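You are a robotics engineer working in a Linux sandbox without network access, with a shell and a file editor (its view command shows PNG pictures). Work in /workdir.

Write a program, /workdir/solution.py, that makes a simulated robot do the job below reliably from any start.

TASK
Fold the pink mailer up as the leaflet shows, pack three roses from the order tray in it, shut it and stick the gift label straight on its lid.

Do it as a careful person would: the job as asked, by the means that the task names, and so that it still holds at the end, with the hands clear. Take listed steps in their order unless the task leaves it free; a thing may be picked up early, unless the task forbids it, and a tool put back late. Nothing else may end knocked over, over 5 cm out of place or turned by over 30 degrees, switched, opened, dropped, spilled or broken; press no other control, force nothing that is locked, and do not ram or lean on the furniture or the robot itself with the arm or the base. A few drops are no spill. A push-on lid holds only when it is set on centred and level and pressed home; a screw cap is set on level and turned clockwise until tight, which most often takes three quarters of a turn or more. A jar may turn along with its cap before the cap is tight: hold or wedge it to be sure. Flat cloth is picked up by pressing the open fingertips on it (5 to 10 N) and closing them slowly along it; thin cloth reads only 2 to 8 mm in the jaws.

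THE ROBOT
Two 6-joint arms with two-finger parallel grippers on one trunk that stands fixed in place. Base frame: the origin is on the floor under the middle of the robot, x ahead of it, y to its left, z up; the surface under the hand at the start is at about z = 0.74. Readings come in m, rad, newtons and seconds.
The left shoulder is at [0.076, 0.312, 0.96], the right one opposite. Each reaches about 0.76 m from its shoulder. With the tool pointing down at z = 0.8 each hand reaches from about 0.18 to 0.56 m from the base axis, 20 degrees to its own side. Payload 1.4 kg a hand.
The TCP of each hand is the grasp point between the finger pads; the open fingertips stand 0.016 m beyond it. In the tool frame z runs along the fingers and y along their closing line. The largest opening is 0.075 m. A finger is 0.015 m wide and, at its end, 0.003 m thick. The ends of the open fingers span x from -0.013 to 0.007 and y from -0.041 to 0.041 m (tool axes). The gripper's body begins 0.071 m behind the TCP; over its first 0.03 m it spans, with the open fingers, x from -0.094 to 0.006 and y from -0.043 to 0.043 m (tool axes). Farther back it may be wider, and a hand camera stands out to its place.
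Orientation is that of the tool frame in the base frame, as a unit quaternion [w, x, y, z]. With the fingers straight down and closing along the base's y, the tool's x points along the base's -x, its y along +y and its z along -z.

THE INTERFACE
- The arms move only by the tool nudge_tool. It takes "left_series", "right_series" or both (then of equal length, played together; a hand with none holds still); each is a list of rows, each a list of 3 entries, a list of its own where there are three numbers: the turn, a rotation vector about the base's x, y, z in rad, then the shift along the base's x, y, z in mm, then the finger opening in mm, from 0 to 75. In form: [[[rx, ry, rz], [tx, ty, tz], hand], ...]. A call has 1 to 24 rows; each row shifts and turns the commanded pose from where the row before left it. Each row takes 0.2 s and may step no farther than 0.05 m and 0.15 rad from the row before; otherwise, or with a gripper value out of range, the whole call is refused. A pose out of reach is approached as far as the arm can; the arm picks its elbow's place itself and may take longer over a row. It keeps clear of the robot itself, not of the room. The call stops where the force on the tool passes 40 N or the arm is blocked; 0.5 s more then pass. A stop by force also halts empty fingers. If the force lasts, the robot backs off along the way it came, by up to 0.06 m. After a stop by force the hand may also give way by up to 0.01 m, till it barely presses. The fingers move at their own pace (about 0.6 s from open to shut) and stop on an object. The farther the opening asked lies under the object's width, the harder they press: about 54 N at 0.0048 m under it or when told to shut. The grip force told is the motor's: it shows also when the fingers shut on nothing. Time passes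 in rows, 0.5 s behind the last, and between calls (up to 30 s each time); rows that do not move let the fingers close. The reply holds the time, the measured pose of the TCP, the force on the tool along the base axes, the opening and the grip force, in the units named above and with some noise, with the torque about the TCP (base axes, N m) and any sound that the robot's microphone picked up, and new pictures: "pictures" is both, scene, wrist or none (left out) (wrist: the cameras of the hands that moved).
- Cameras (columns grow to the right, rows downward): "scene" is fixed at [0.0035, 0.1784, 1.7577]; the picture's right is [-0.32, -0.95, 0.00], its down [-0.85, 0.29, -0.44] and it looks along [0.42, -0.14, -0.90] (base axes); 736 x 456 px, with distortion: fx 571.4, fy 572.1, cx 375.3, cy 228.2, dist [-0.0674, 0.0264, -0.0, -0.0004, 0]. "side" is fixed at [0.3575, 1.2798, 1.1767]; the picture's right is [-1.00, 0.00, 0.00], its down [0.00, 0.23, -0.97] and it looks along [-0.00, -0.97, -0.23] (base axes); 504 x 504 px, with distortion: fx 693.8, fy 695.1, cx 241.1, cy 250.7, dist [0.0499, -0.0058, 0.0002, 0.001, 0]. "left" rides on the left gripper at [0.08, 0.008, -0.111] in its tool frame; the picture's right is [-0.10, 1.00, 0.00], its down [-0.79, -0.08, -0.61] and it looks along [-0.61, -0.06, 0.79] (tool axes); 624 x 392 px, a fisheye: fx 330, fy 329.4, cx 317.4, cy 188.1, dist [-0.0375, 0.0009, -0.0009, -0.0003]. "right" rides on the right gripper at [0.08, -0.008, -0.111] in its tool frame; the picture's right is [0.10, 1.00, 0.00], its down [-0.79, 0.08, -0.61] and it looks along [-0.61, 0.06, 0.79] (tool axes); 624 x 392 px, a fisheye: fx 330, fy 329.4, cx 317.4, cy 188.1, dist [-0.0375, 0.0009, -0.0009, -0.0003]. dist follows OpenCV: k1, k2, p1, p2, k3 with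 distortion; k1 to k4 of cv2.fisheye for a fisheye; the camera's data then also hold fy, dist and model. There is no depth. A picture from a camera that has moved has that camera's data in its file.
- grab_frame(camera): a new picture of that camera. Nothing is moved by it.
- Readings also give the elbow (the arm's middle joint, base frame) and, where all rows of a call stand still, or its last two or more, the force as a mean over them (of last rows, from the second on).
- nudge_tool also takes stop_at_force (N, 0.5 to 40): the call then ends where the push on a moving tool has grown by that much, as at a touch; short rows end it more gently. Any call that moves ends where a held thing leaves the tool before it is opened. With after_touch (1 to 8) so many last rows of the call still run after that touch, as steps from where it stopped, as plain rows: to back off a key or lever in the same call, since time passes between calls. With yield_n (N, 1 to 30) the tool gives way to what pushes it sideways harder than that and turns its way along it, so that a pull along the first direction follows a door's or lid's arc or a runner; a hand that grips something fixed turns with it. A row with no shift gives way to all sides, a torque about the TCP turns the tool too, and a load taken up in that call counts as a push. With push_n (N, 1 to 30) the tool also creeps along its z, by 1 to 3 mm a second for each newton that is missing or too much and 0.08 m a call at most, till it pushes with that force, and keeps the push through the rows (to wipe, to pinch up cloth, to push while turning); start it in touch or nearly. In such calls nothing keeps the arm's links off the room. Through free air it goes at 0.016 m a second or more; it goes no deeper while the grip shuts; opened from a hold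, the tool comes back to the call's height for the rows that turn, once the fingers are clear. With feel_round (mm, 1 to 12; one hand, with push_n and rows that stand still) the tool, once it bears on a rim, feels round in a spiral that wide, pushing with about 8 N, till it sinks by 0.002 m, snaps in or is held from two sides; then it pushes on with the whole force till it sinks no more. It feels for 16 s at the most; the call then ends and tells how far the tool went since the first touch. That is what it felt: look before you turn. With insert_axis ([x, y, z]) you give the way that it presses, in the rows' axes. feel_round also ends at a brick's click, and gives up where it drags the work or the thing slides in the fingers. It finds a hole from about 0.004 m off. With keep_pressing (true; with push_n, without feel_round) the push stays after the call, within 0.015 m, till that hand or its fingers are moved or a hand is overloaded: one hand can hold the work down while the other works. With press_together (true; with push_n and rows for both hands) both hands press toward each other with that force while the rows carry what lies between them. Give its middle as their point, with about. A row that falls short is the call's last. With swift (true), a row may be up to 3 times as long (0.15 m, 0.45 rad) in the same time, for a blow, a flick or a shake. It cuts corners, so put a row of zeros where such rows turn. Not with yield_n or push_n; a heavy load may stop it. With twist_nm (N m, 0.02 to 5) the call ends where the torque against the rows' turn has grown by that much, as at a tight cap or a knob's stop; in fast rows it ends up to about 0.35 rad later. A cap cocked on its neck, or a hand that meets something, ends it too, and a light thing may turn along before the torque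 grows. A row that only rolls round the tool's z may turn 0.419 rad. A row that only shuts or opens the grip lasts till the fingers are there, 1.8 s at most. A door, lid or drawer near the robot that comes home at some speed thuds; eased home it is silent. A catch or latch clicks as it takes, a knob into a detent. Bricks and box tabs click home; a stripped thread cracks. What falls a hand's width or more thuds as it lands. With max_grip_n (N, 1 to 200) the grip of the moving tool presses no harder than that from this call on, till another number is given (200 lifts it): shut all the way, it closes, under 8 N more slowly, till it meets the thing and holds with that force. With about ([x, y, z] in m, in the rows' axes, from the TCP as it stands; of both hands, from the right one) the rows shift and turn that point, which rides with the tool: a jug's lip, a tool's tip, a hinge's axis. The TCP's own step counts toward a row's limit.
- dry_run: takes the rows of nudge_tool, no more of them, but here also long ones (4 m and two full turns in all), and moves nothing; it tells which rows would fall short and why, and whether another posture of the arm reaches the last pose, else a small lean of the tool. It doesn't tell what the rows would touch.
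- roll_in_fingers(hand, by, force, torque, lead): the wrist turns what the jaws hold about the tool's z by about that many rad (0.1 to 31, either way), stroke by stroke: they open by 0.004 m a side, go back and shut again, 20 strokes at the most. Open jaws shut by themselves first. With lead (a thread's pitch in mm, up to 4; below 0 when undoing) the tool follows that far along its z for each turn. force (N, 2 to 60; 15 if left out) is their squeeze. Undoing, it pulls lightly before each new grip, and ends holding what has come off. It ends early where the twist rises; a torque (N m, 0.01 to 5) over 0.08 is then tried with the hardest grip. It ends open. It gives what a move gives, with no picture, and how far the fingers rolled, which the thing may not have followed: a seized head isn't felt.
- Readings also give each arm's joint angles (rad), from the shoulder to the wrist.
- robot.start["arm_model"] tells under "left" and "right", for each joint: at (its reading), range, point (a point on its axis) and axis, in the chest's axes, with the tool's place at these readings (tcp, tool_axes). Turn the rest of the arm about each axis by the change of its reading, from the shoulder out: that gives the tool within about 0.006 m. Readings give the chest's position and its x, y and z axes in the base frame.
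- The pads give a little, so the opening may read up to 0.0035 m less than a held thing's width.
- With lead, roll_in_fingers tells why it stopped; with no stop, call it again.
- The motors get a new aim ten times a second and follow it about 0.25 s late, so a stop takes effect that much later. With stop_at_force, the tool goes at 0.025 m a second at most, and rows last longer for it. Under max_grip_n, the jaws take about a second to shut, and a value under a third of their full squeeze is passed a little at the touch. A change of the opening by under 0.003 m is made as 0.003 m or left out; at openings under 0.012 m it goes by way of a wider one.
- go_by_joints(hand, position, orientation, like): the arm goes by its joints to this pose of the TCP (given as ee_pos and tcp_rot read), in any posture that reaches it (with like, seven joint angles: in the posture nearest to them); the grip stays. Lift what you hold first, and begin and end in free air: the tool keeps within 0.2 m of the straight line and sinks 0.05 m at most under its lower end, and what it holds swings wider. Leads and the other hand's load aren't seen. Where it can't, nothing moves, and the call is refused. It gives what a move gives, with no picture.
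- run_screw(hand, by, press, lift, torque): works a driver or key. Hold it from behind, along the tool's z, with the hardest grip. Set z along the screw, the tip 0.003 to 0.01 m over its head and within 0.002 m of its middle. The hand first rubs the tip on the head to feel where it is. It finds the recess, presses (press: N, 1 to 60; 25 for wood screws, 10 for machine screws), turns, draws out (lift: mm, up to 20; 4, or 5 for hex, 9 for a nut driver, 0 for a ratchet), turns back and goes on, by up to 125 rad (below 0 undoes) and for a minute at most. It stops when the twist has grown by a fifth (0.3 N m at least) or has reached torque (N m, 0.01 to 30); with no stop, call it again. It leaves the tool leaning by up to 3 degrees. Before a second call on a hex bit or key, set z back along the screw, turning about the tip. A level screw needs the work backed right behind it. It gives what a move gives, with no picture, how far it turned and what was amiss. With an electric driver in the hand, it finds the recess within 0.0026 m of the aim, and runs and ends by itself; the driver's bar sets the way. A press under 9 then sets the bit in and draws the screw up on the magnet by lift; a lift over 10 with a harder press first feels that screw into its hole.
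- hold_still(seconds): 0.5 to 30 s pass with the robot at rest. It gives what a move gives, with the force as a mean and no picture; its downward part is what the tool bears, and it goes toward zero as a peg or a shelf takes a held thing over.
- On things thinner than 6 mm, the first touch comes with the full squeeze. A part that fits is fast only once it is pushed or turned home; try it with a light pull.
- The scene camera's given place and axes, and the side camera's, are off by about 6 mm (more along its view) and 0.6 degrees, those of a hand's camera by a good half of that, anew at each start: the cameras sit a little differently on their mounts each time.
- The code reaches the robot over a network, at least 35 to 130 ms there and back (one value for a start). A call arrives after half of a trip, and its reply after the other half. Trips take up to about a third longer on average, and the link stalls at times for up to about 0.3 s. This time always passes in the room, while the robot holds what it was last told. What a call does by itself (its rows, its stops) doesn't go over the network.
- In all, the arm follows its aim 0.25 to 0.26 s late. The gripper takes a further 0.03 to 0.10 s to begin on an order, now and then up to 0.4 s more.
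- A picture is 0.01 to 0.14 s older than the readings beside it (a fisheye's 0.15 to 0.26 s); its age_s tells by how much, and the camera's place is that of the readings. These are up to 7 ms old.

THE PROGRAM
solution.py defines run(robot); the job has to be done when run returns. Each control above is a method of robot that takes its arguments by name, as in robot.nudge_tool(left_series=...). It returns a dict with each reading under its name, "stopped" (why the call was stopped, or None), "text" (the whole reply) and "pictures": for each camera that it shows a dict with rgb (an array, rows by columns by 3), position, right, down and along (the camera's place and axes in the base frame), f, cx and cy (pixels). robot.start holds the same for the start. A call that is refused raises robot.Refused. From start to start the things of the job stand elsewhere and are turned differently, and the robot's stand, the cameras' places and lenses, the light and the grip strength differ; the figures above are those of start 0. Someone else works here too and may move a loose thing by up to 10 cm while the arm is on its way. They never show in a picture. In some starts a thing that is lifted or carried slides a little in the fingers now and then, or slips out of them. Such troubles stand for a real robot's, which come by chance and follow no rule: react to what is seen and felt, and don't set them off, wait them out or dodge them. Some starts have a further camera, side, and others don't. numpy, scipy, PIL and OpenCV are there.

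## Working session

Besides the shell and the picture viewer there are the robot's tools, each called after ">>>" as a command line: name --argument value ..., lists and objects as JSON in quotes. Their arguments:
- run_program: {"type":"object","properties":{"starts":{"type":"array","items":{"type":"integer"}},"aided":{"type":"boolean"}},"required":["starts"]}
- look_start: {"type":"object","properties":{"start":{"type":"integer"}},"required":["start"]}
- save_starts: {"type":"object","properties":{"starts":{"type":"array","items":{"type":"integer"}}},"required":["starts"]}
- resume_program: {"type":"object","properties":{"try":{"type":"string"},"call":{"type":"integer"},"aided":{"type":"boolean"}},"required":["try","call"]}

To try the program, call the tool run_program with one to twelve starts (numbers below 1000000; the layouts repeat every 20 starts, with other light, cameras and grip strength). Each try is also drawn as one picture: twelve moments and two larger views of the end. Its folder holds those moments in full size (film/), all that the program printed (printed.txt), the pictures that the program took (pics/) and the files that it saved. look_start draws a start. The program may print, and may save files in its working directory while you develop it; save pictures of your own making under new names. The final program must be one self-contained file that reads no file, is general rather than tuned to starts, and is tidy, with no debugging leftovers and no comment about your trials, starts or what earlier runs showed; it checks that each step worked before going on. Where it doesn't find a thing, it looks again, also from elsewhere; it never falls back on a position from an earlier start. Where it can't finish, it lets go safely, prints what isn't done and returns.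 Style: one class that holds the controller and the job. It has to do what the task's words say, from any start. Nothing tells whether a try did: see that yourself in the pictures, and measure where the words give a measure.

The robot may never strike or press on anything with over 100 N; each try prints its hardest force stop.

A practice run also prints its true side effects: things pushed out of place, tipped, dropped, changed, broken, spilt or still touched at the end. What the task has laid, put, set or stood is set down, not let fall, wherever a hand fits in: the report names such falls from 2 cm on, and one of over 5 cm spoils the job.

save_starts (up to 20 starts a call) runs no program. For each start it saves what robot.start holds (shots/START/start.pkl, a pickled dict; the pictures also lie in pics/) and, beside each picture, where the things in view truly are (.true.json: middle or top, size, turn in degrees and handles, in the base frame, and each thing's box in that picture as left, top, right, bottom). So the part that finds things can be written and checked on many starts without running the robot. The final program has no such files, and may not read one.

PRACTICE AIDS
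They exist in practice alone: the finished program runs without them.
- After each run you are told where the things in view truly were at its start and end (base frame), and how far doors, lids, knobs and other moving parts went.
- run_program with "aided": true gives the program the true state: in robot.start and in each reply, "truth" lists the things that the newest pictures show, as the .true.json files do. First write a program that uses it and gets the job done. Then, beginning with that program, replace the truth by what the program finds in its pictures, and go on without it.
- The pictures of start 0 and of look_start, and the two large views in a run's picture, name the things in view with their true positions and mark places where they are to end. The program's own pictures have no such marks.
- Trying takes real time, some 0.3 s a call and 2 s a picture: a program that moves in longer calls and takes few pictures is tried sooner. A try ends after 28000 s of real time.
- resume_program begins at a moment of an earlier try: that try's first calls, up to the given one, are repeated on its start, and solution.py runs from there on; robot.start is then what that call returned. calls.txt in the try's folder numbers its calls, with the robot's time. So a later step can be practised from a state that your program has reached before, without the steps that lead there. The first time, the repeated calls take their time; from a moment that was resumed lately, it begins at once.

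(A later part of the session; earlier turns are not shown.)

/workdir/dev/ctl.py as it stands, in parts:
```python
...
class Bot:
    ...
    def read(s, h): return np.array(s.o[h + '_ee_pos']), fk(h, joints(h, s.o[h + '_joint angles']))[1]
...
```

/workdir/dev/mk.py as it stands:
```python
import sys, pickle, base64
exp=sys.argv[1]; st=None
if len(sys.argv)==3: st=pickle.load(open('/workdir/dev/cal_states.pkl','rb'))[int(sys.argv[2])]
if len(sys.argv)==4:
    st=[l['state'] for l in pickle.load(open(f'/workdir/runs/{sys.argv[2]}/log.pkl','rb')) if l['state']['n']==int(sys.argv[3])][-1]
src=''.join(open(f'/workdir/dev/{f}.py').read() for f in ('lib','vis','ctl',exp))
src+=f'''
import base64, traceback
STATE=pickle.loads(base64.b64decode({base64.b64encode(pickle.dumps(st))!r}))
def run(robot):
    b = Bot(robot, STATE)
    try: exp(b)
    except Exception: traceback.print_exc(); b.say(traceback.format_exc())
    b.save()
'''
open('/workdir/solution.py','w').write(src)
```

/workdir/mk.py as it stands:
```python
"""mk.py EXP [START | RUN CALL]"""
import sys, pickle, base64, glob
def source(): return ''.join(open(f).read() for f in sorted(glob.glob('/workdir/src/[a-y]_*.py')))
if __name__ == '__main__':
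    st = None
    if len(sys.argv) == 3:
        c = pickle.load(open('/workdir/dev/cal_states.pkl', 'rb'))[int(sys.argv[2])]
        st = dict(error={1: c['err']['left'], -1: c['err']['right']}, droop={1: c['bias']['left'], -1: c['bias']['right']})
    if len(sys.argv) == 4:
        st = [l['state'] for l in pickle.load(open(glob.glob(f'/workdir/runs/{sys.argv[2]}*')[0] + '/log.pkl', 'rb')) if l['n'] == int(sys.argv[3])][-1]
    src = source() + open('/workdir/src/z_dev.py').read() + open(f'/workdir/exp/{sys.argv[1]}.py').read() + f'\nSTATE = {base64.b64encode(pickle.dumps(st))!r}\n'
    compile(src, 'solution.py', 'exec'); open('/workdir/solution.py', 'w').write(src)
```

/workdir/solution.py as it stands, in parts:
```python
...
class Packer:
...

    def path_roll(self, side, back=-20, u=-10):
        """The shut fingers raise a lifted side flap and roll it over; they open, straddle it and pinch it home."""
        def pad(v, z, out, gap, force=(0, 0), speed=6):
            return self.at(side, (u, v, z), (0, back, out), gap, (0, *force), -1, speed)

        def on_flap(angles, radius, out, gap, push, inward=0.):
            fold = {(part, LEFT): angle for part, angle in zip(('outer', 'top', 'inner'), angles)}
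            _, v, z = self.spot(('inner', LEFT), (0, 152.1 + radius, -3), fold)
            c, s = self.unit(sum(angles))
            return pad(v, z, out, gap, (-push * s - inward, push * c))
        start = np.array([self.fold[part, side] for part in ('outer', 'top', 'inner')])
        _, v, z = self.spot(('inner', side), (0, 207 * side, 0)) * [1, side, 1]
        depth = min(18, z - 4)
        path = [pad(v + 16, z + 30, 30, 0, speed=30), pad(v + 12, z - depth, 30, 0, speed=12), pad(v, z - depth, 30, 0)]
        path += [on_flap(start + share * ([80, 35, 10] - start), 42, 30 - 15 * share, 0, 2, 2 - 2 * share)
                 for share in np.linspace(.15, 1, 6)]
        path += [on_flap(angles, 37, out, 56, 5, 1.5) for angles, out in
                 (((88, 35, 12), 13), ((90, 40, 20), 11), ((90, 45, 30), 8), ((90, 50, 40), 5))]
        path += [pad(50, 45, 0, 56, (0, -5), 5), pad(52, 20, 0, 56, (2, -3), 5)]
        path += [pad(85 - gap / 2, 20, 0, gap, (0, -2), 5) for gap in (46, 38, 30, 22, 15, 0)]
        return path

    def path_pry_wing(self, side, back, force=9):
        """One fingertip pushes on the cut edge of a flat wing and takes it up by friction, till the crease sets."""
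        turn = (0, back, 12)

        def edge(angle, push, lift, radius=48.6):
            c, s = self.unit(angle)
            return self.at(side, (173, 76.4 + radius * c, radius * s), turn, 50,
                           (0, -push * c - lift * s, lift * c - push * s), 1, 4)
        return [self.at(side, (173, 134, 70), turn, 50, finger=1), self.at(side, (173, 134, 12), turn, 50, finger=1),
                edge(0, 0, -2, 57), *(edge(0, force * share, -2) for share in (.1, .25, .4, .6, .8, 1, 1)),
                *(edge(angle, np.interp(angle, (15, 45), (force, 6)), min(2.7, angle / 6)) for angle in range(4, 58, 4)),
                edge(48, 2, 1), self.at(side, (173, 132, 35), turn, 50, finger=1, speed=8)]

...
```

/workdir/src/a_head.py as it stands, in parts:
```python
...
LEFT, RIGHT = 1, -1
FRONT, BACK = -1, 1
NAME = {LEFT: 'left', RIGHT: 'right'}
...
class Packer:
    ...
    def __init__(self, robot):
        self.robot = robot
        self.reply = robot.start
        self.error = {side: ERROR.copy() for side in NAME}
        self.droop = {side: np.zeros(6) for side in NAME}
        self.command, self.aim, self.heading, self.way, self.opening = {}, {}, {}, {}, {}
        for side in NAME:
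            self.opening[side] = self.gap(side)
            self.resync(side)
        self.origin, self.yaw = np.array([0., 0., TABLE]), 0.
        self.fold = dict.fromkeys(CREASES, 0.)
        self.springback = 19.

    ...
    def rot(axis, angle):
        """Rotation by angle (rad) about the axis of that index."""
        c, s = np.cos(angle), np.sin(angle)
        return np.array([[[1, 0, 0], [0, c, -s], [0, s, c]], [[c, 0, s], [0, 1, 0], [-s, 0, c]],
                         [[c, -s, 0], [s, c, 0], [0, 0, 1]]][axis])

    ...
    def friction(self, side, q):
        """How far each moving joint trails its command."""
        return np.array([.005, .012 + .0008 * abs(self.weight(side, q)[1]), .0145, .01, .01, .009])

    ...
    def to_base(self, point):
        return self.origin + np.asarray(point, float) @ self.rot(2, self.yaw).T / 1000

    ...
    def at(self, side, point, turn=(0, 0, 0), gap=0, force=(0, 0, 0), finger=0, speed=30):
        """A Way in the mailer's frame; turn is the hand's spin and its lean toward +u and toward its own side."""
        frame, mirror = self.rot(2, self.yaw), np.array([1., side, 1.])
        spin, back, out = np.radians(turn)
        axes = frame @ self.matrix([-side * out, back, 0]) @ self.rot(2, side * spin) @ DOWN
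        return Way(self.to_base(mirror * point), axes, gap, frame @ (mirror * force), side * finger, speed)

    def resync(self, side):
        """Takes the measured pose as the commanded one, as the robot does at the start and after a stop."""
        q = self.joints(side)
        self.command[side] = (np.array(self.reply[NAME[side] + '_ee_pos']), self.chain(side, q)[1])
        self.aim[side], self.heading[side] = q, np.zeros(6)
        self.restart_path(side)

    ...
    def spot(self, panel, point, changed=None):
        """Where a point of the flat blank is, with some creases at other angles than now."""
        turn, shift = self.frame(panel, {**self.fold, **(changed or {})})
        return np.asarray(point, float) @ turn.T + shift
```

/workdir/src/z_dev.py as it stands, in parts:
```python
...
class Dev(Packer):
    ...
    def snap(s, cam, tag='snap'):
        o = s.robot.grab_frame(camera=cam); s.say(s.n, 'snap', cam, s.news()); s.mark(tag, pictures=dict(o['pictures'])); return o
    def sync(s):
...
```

View /workdir/tmp/a.png

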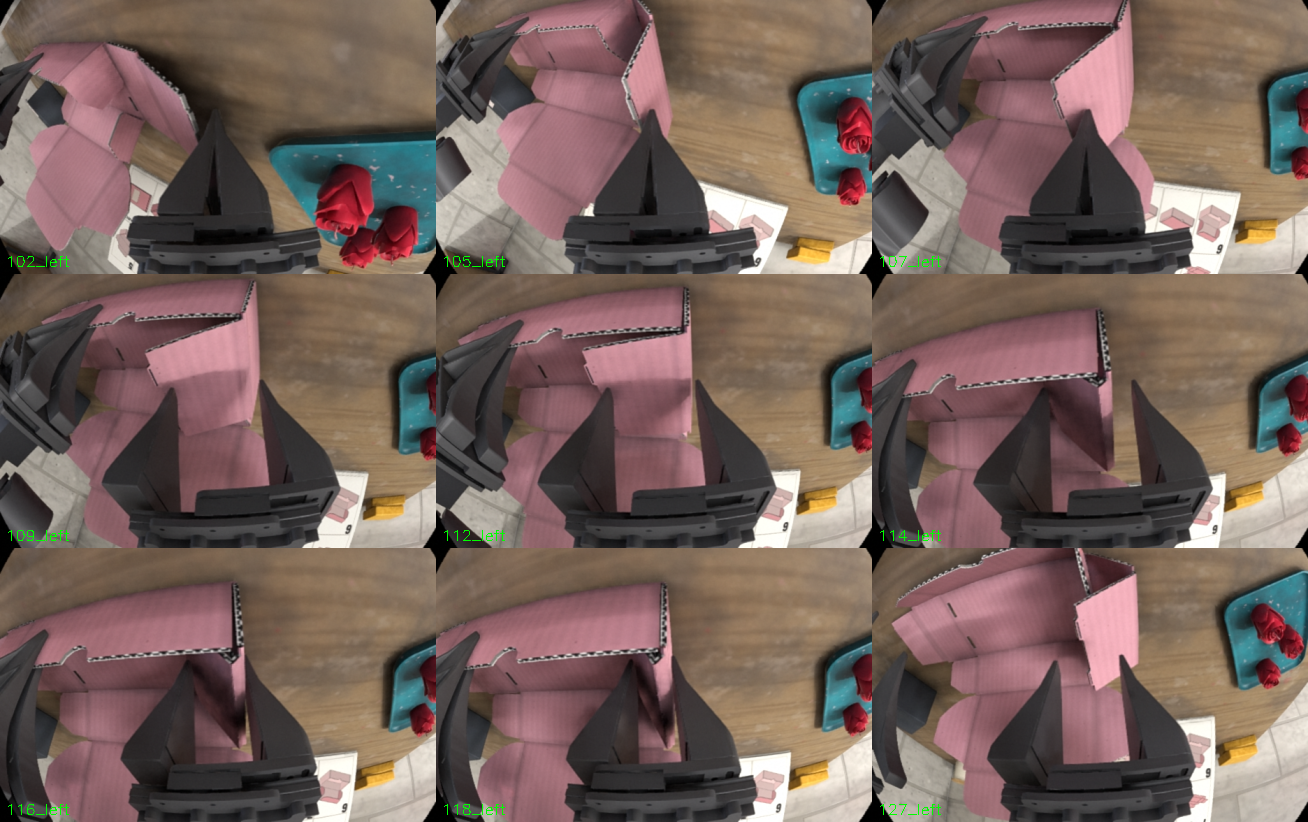

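```bash
cd /workdir && python3 - <<'EOF'
s=open('src/a_head.py').read()
s=s.replace('''                for side in NAME:
                    self.resync(side)
                return False''','''                for side in NAME if self.reply['stopped'] else paths:
                    self.resync(side)
                return False''')
open('src/a_head.py','w').write(s)
EOF
cp src/f_fold.py tmp/f_fold_old.py
cat > src/f_fold.py <<'EOF'

    # ------------------------------------------------------------------ paths for folding

    @staticmethod
    def unit(degrees):
        return np.cos(np.radians(degrees)), np.sin(np.radians(degrees))

    def swung(self, way, end, angle):
        """This Way, turned along with the front or back wall."""
        frame = self.rot(2, self.yaw)
        turn, pivot = frame @ self.rot(1, -end * np.radians(angle)) @ frame.T, self.to_base((54 * end, 0, 1.5))
        return way._replace(point=pivot + turn @ (way.point - pivot), axes=turn @ way.axes, force=turn @ way.force)

    @staticmethod
    def eased(way, rise=0., speed=6):
        """This Way without its force, and higher by so many mm."""
        return way._replace(point=way.point + [0, 0, rise / 1000], force=np.zeros(3), speed=speed)

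    def path_press(self, side, u, v, turn, push):
        return [self.at(side, (u, v, 80), turn), self.at(side, (u, v, 14), turn), self.at(side, (u, v, 3), turn, speed=4),
                self.at(side, (u, v, 3), turn, force=(0, 0, -push), speed=4)]

    def release(self, side, rise=90):
        way = self.way[side]
        self.go(side, self.eased(way), self.eased(way, 12), self.eased(way, rise, 25))

    def path_pry_ear(self, side, force=8.5):
        """One fingertip pushes on the cut edge of the flat back ear and takes it up by friction."""
        turn, u = (0, 0, 12), 77

        def edge(angle, push, lift, radius=49.5):
            c, s = self.unit(angle)
            return self.at(side, (u, 85 + radius * c, radius * s), turn, 50,
                           (0, -push * c - lift * s, lift * c - push * s), 1, 4)
        return [self.at(side, (u, 142, 70), turn, 50, finger=1), self.at(side, (u, 142, 12), turn, 50, finger=1),
                edge(0, 0, -2, 57), *(edge(0, force * share, -2) for share in (.12, .25, .45, .6, .8, 1, 1)),
                *(edge(angle, np.interp(angle, (20, 50), (force, 6)), min(2, angle / 9)) for angle in range(4, 56, 4)),
                edge(45, 2, 1), self.at(side, (u, 142, 35), turn, 50, finger=1, speed=8)]

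    def path_grip_ear(self, side, angle, back=8):
        """The outer finger slides down behind the lifted back ear and stands it up; then the fingers shut on it."""
        def pad(angle, out, depth, gap=40, push=2.5, off=0.):
            (c, s), (co, so) = self.unit(angle), self.unit(out)
            way = self.at(side, (72, 85 + 49.5 * c + 1.5 * s - depth * so + off, 49.5 * s - depth * co),
                          (0, 0, out), gap, (0, -push * s, push * c), 1, 5)
            return way._replace(axes=way.axes @ self.rot(1, np.radians(back)))
        depth = min(20, 49.5 * self.unit(angle)[1] - 1)
        return [pad(angle, 25, depth, push=0, off=8), pad(angle, 25, depth, push=0),
                *(pad(angle + (60 - angle) * share, 25, depth + (28 - depth) * share) for share in (.25, .5, .75, 1)),
                pad(65, 25, 28, 26, 1), pad(65, 25, 28, 14, 1), pad(65, 25, 28, 0, 1, -1.5)]

    def path_flatten_ear(self, side):
        """The shut fingers press the back ear flat again."""
        def tip(angle, push, off=4):
            point = self.spot(('ear', BACK, LEFT), (78, 118, off), {('ear', BACK, LEFT): angle})
            return self.at(side, point, (0, -20, 0), 0, (0, 0, -push), speed=8)
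        return [self.eased(tip(45, 0, 12), 45, 25), tip(45, 0, 12), tip(20, 2), tip(-8, 3), tip(15, 0),
                self.eased(tip(15, 0), 70, 25)]

    def path_turn_lid_over(self, side, start, back=-25):
        """The shut fingers go under the lifted tuck's side, swing the lid right over onto the base and press it."""
        def tip(angle, v=50, push=1., speed=16):
            c, s = self.unit(angle)
            radius, share = np.interp(angle, (85, 130), (180, 92)), np.clip(angle / 100, 0, 1)
            force = np.array([-s, -1.6 * (1 - share), c]) - 0.6 * (85 < angle < 150) * np.array([c, 0, s])
            return self.at(side, (54 + radius * c + 3 * s, v - 25 * share ** 3, 3 + radius * s),
                           (0, back * (1 - share), np.interp(angle, (110, 170), (45, 15))), 0,
                           push * 270 / radius * force, speed=speed)
        return [tip(start + 15, 135, 0, 30), tip(start - 6, 115, 0, 20), tip(start - 6, 65, 0),
                tip(start + 3, 55, 0.6, 6), *(tip(angle) for angle in np.linspace(start + 12, 168, 14)),
                tip(176, push=3, speed=5)]

    def on_wall(self, side, angle, gap=0, height=25, push=0, tilt=0, speed=12):
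        """The Way at which the fingers straddle the front wall; the base may be tilted about the back crease."""
        way = self.at(side, (-54, 30 + 0.7 * height, height), (-90, 0, 35), gap, speed=speed)
        way, (c, s) = self.swung(way, FRONT, angle - 90), self.unit(tilt)
        return way._replace(point=way.point + self.to_base((108 - 108 * c, 0, 108 * s)) - self.origin,
                            force=np.array([0., 0., -push]))

    def on_lid(self, side, angle, v=40, radius=135, push=0., speed=10):
        """The Way at which the shut fingers touch the inside of the lid, in line with the back wall."""
        c, s = self.unit(angle)
        return self.at(side, (54 + radius * c - 5 * s, v, radius * s + 5 * c), (0, -35 + (90 - angle) / 4, 35),
                       force=(push * s, 0, -push * c), speed=speed)

    def path_fold_ear(self, side, end, goal=165):
        """The shut fingers push a standing wall's ear round its crease, toward the wall's inner face."""
        ear = ('ear', end, LEFT)
        turns = {BACK: [(0, 0, 50), (30, 0, 50), (45, -15, 40), (55, -30, 30), (58, -40, 20)],
                 FRONT: [(20, 5, 35), (25, 0, 45), (30, -10, 45), (45, -10, 42), (50, -5, 40)]}[end]

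        def tip(angle, push=1.5, radius=37, speed=8):
            turn = [np.interp(angle, (-15, 45, 90, 125, 160), column) for column in np.transpose(turns)]
            point, ahead = self.spot(ear, [(80 * end, 85 + radius, -4), (80 * end, 85 + radius, -3)], {ear: angle})
            return self.at(side, point, turn, 0, (ahead - point) * push, speed=speed)
        return [self.eased(tip(-15, 0, 90), 60, 30), tip(-18, 0, 70, 20), tip(-25, 0, speed=15),
                *(tip(angle) for angle in np.linspace(0, goal, 10)), tip(goal, 3), tip(goal, 3),
                tip(goal * .75, 0), tip(goal * .45, 0), tip(goal * .3, 0, 60), self.eased(tip(goal * .3, 0, 90), 60, 25)]

    def path_pry_side(self, side, force=7.5):
        """One fingertip pushes on the cut edge of a flat side flap and takes it up by friction."""
        turn = (0, -8, 10)

        def edge(angle, push, lift, off=0.):
            fold = {('outer', LEFT): angle, ('top', LEFT): 0.6 * angle, ('inner', LEFT): min(10, angle / 2)}
            _, v, z = self.spot(('inner', LEFT), (0, 207 + off, 0), fold)
            c, s = self.unit(1.5 * angle)
            return self.at(side, (0, v, z), turn, 50, (0, -push * c - lift * s, lift * c - push * s), 1, 5)
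        return [self.at(side, (0, 215, 90), turn, 50, finger=1), self.at(side, (0, 215, 12), turn, 50, finger=1),
                edge(0, 0, -2, 8), *(edge(0, force * share, -2) for share in (.12, .25, .45, .6, .8, 1, 1)),
                *(edge(angle, force - angle / 15, min(1.6, angle / 7)) for angle in (2, 4, 7, 10, 15, 20, 30, 42)),
                edge(35, 1, 1), edge(25, 0, 0, 20)]

EOF
python3 - <<'EOF'
s=open('/workdir/tmp/f_fold_old.py').read()
a=s.index('    def path_roll'); b=s.index('    def path_pry_wing')
open('/workdir/src/f_fold.py','a').write(s[a:b].rstrip()+'\n')
EOF
cat > exp/x8.py <<'EOF'
class Exp(Dev):
    def exp(s):
        s.sync(); h = RIGHT; o = LEFT; W = ('wall', BACK); K = ('ear', BACK, h)
        def go(h, *P, **k):
            if not s.go(h, *P, pictures='wrist', **k): raise RuntimeError
        go(h, s.at(h, (60, 180, 150)))
        go(o, *s.path_press(o, 25, 15, (0, -20, 30), 25))
        P = s.path_pry_ear(h); go(h, *P[:2]); go(h, *P[2:-2], tag='pry'); go(h, *P[-2:], tag='free')
        P = s.path_grip_ear(h, s.true[K]); go(h, *P, hold=3, tag='grip'); g = s.eased(P[-1], speed=12)
        go(h, *[s.swung(g, BACK, a) for a in range(7, 57, 7)], tag='raise')
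        g = s.swung(g, BACK, 27); go(h, g, g._replace(gap=40, point=g.point + [0, .015 * h, 0]), s.eased(g._replace(gap=40, point=g.point + [-.02, .03 * h, 0]), 60, 15), tag='off')
        s.sync(); P = s.path_flatten_ear(h); go(h, *P[:4], tag='flat'); go(h, *P[4:], tag='up')
        s.release(o, 40); go(o, *s.path_press(o, 10, 170, (0, -10, 15), 25)); s.sync()
        P = s.path_turn_lid_over(h, s.true[W]); go(h, s.at(h, (150, 160, 150), (0, -20, 30)), *P[:11], tag='sweep'); go(h, *P[11:15], tag='sweep'); s.snap('side'); go(h, *P[15:], hold=5, tag='down'); s.snap('side'); s.snap('left')
        go(h, *[s.eased(p, 0, 20) for p in P[-2:9:-1]], s.at(h, (75, 50, 170), (0, 0, 45)), s.at(h, (75, 160, 170), (0, 0, 45)), tag='back'); s.snap('side')
        go(h, s.on_lid(h, 115, 160, 170, speed=25), s.on_lid(h, 115, speed=25), tag='front'); s.snap('left')
EOF
python3 mk.py x8 5
```

```text
(no output)
```

>>> run_program --starts '[5]' --aided true

```text
start 5: the program ran to its end; ended at 71 s after 25 calls; force stops 0; side effects: gift mailer left inner is still touched; picture: runs/028_start5/film.png
truly, at the start (base frame, m): pink mailer middle [0.375, -0.074, 0.741], turned -93.0 degrees; rose middle [0.431, 0.299, 0.769], turned -173.0 degrees; pink mailer inside top [0.379, -0.075, 0.743], turned -93.0 degrees; rose middle [0.396, 0.232, 0.769], turned 117.0 degrees; rose middle [0.507, 0.288, 0.769], turned -103.0 degrees; gift label middle [0.42, -0.405, 0.815], turned -66.0 degrees; pink mailer front wall middle [0.293, -0.07, 0.741], turned to -0.0 degrees (shut 90.0, open 0.0); pink mailer right front ear middle [0.288, -0.178, 0.741], turned to -0.0 degrees (shut 90.0, open 0.0); pink mailer right outer wall middle [0.369, -0.191,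 0.741], turned to 0.0 degrees (shut 90.0, open 0.0); pink mailer right wall top middle [0.367, -0.223, 0.741], turned to -0.0 degrees (shut 90.0, open 0.0); pink mailer right inner wall middle [0.365, -0.254, 0.741], turned to -0.0 degrees (shut 90.0, open 0.0); pink mailer back wall middle [0.458, -0.079, 0.741], turned to -0.0 degrees (shut 90.0, open 0.0); pink mailer right back ear middle [0.45, -0.187, 0.741], turned to 0.0 degrees (shut 90.0, open 0.0); pink mailer left front ear middle [0.3, 0.038, 0.741], turned to -0.0 degrees (shut 90.0, open 0.0); pink mailer left outer wall middle [0.381, 0.043, 0.741], turned to 0.0 degrees (shut 90.0, open 0.0); pink mailer left wall top middle [0.383, 0.074, 0.741], turned to -0.0 degrees (shut 90.0, open 0.0)
truly, at the end (base frame, m): pink mailer middle [0.376, -0.074, 0.741], turned -93.0 degrees; rose middle [0.431, 0.299, 0.769], turned -173.0 degrees; pink mailer inside top [0.38, -0.074, 0.743], turned -93.0 degrees; rose middle [0.396, 0.232, 0.769], turned 117.0 degrees; rose middle [0.507, 0.288, 0.769], turned -103.0 degrees; gift label middle [0.42, -0.405, 0.815], turned -66.0 degrees; pink mailer left inner wall middle [0.384, 0.106, 0.741], turned to 0.3 degrees (shut 90.0, open 0.0); pink mailer left wall top middle [0.383, 0.075, 0.741], turned to -0.3 degrees (shut 90.0, open 0.0); pink mailer left outer wall middle [0.381, 0.043, 0.742], turned to 0.0 degrees (shut 90.0, open 0.0); pink mailer right lid wing middle [0.413, -0.174, 0.849], turned to 0.0 degrees (shut 90.0, open 0.0); pink mailer lid middle [0.417, -0.076, 0.848], turned to 23.7 degrees (shut 90.0, open 0.0); pink mailer tuck flap middle [0.393, -0.075, 0.921], turned to -1.3 degrees (shut 90.0, open 0.0); pink mailer left back ear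 middle [0.441, 0.031, 0.768], turned to -11.3 degrees (shut 90.0, open 0.0); pink mailer left front ear middle [0.3, 0.038, 0.742], turned to 1.4 degrees (shut 90.0, open 0.0); pink mailer left lid wing middle [0.422, 0.022, 0.849], turned to 0.0 degrees (shut 90.0, open 0.0); pink mailer back wall middle [0.432, -0.077, 0.77], turned to 85.3 degrees (shut 90.0, open 0.0)
truly, parts that move: pink mailer front wall turns from 90 (shut) to 0 (open) degrees: -0 at the start, -0 to -0 on the way, 0 at the end; pink mailer right front ear turns from 90 (shut) to 0 (open) degrees: -0 at the start, -0 to -0 on the way, 0 at the end; pink mailer right outer wall turns from 90 (shut) to 0 (open) degrees: 0 at the start, 0 to 0 on the way, 0 at the end; pink mailer right wall top turns from 90 (shut) to 0 (open) degrees: -0 at the start, -0 to -0 on the way, -0 at the end; pink mailer right inner wall turns from 90 (shut) to 0 (open) degrees: -0 at the start, -0 to -0 on the way, -0 at the end; pink mailer back wall turns from 90 (shut) to 0 (open) degrees: -0 at the start, -0 to 148.7 on the way, 85.3 at the end; pink mailer right back ear turns from 90 (shut) to 0 (open) degrees: 0 at the start, -27.2 to 65.1 on the way, -4.8 at the end; pink mailer left front ear turns from 90 (shut) to 0 (open) degrees: -0 at the start, -0 to 3.3 on the way, 1.4 at the end
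```

```bash
cd /workdir && ./lg
```

```text
/workdir/runs/028_start5
1  r [61,-180,151] d=[1,0,1] F=[-6,0,-1] g=0.0 box=(0,0,0,0)
3  l [11,16,-5] d=[-14,1,-8] F=[1,-1,25] g=0.0 
4  r [77,-144,13] d=[0,-2,1] F=[0,0,1] g=50.5 
6 pry r [76,-115,40] d=[-1,0,1] F=[-2,-5,2] g=50.7 rbe=52
7 free r [76,-141,31] d=[-1,1,-4] F=[5,1,-2] g=50.5 rbe=23
8 grip r [73,-96,22] d=[1,-2,3] F=[-1,0,2] g=2.0 rbe=64
9 raise r [48,-94,26] d=[-2,0,0] F=[-2,-3,7] g=2.0 bw=55 rbe=65
10 off r [45,-126,84] d=[1,-1,-2] F=[1,2,-2] g=39.4 bw=20 rbe=39
11 flat r [66,-119,6] d=[-11,-1,-2] F=[-6,-1,5] g=0.0 bw=18 rbe=-2
12 up r [73,-116,89] d=[1,0,-1] F=[0,0,-3] g=0.0 rbe=14
13  l [23,16,40] d=[-1,1,-3] F=[-1,0,-2] g=0.0 box=(1,0,0,0)
14  l [3,174,-1] d=[-7,4,-4] F=[4,0,28] g=0.0 
16 sweep r [45,-33,160] d=[-2,-4,-6] F=[5,0,-1] g=0.0 box=(0,0,0,0) bw=91 l=8 lbe=-1 lfe=1
17 sweep r [-5,-29,64] d=[5,-4,-3] F=[2,-1,3] g=0.0 bw=136 l=7 lbe=-2 rbe=0
18 snap side rbe=-1
19 down r [-19,-26,27] d=[18,-1,18] F=[0,-5,23] g=0.0 bw=148 l=45 lbe=-24 rbe=-26
20 snap side lbe=-25
21 snap left bw=149 lbe=-26 rbe=-27
22 back r [76,-160,169] d=[1,0,-1] F=[-5,1,-1] g=0.0 lbe=-11 rbe=-5 tk=-1
23 snap side 
24 front r [-10,-42,116] d=[-3,-2,-4] F=[-4,-2,0] g=0.0 bw=85 l=24
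25 snap left 
```

```bash
cd /workdir && ls -la && ls src exp dev tmp | head -100 && cat mk.py && cat lg mo
```

```text
total 92
drwxr-xr-x 10 agent agent  4096 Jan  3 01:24 .
drwxr-xr-x 22 root  root   4096 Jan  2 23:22 ..
drwxr-xr-x  2 agent agent  4096 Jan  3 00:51 dev
drwxr-xr-x  2 agent agent  4096 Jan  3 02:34 exp
-rwxr-xr-x  1 agent agent    91 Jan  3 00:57 lg
-rw-r--r--  1 agent agent   872 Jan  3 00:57 mk.py
-rwxr-xr-x  1 agent agent   614 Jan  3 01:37 mo
-rw-r--r--  1 agent agent  2736 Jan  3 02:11 off.py
drwxr-xr-x  2 agent agent  4096 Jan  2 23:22 pics
drwxr-xr-x 31 agent agent  4096 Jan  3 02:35 runs
drwxr-xr-x 22 agent agent  4096 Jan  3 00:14 shots
-rw-r--r--  1 agent agent 35668 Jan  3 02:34 solution.py
drwxr-xr-x  2 agent agent  4096 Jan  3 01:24 src
drwxr-xr-x  3 agent agent  4096 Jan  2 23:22 start0
drwxr-xr-x  2 agent agent  4096 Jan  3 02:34 tmp
dev:
cal_states.pkl
calib.py
ctl.py
e1.py
e2.py
e3.py
e4.py
e5.py
jerr.py
lib.py
lib0.py
mk.py
mont.py
vis.py

exp:
x1.py
x2.py
x3.py
x4.py
x5.py
x6.py
x7.py
x8.py

src:
a_head.py
b_room.py
f_fold.py
z_dev.py

tmp:
a.png
avg.pkl
b.png
cal.pkl
cal.py
cal2.py
f_fold_old.py
geo.py
kp.py
rect.py
sc0.png
sc12.png
sc18.png
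sc6.png
t.py
tab.py
"""mk.py EXP [START | RUN CALL]"""
import sys, pickle, base64, glob
def source(): return ''.join(open(f).read() for f in sorted(glob.glob('/workdir/src/[a-y]_*.py')))
if __name__ == '__main__':
    st = None
    if len(sys.argv) == 3:
        c = pickle.load(open('/workdir/dev/cal_states.pkl', 'rb'))[int(sys.argv[2])]
        st = dict(error={1: c['err']['left'], -1: c['err']['right']}, droop={1: c['bias']['left'], -1: c['bias']['right']})
    if len(sys.argv) == 4:
        st = [l['state'] for l in pickle.load(open(glob.glob(f'/workdir/runs/{sys.argv[2]}*')[0] + '/log.pkl', 'rb')) if l['n'] == int(sys.argv[3])][-1]
    src = source() + open('/workdir/src/z_dev.py').read() + open(f'/workdir/exp/{sys.argv[1]}.py').read() + f'\nSTATE = {base64.b64encode(pickle.dumps(st))!r}\n'
    compile(src, 'solution.py', 'exec'); open('/workdir/solution.py', 'w').write(src)
#!/bin/bash
d=/workdir/runs/$(ls /workdir/runs | tail -1); echo $d; cut -c1-330 $d/log.txt
#!/bin/bash
# mo CAM N : montage of the last N pictures of a camera of the last run
d=/workdir/runs/$(ls /workdir/runs | tail -1); [ -n "$R" ] && d=$(ls -d /workdir/runs/$R*)
python3 - $1 $(ls $d/pics/*$1.png | tail -$2 | head -${H:-99}) <<'PY'
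import sys, os, cv2; sys.path.insert(0, '/workdir/dev'); from mont import mont
s = float(os.environ.get('S', 0.7)); c = int(os.environ.get('C', 4))
if sys.argv[1] == 'side': mont([cv2.imread(f)[130:400, 70:430] for f in sys.argv[2:]], '/workdir/tmp/a.png', c, int(540 * s), int(405 * s))
else: mont(sys.argv[2:], '/workdir/tmp/a.png', c, int(624 * s), int(392 * s))
PY
```

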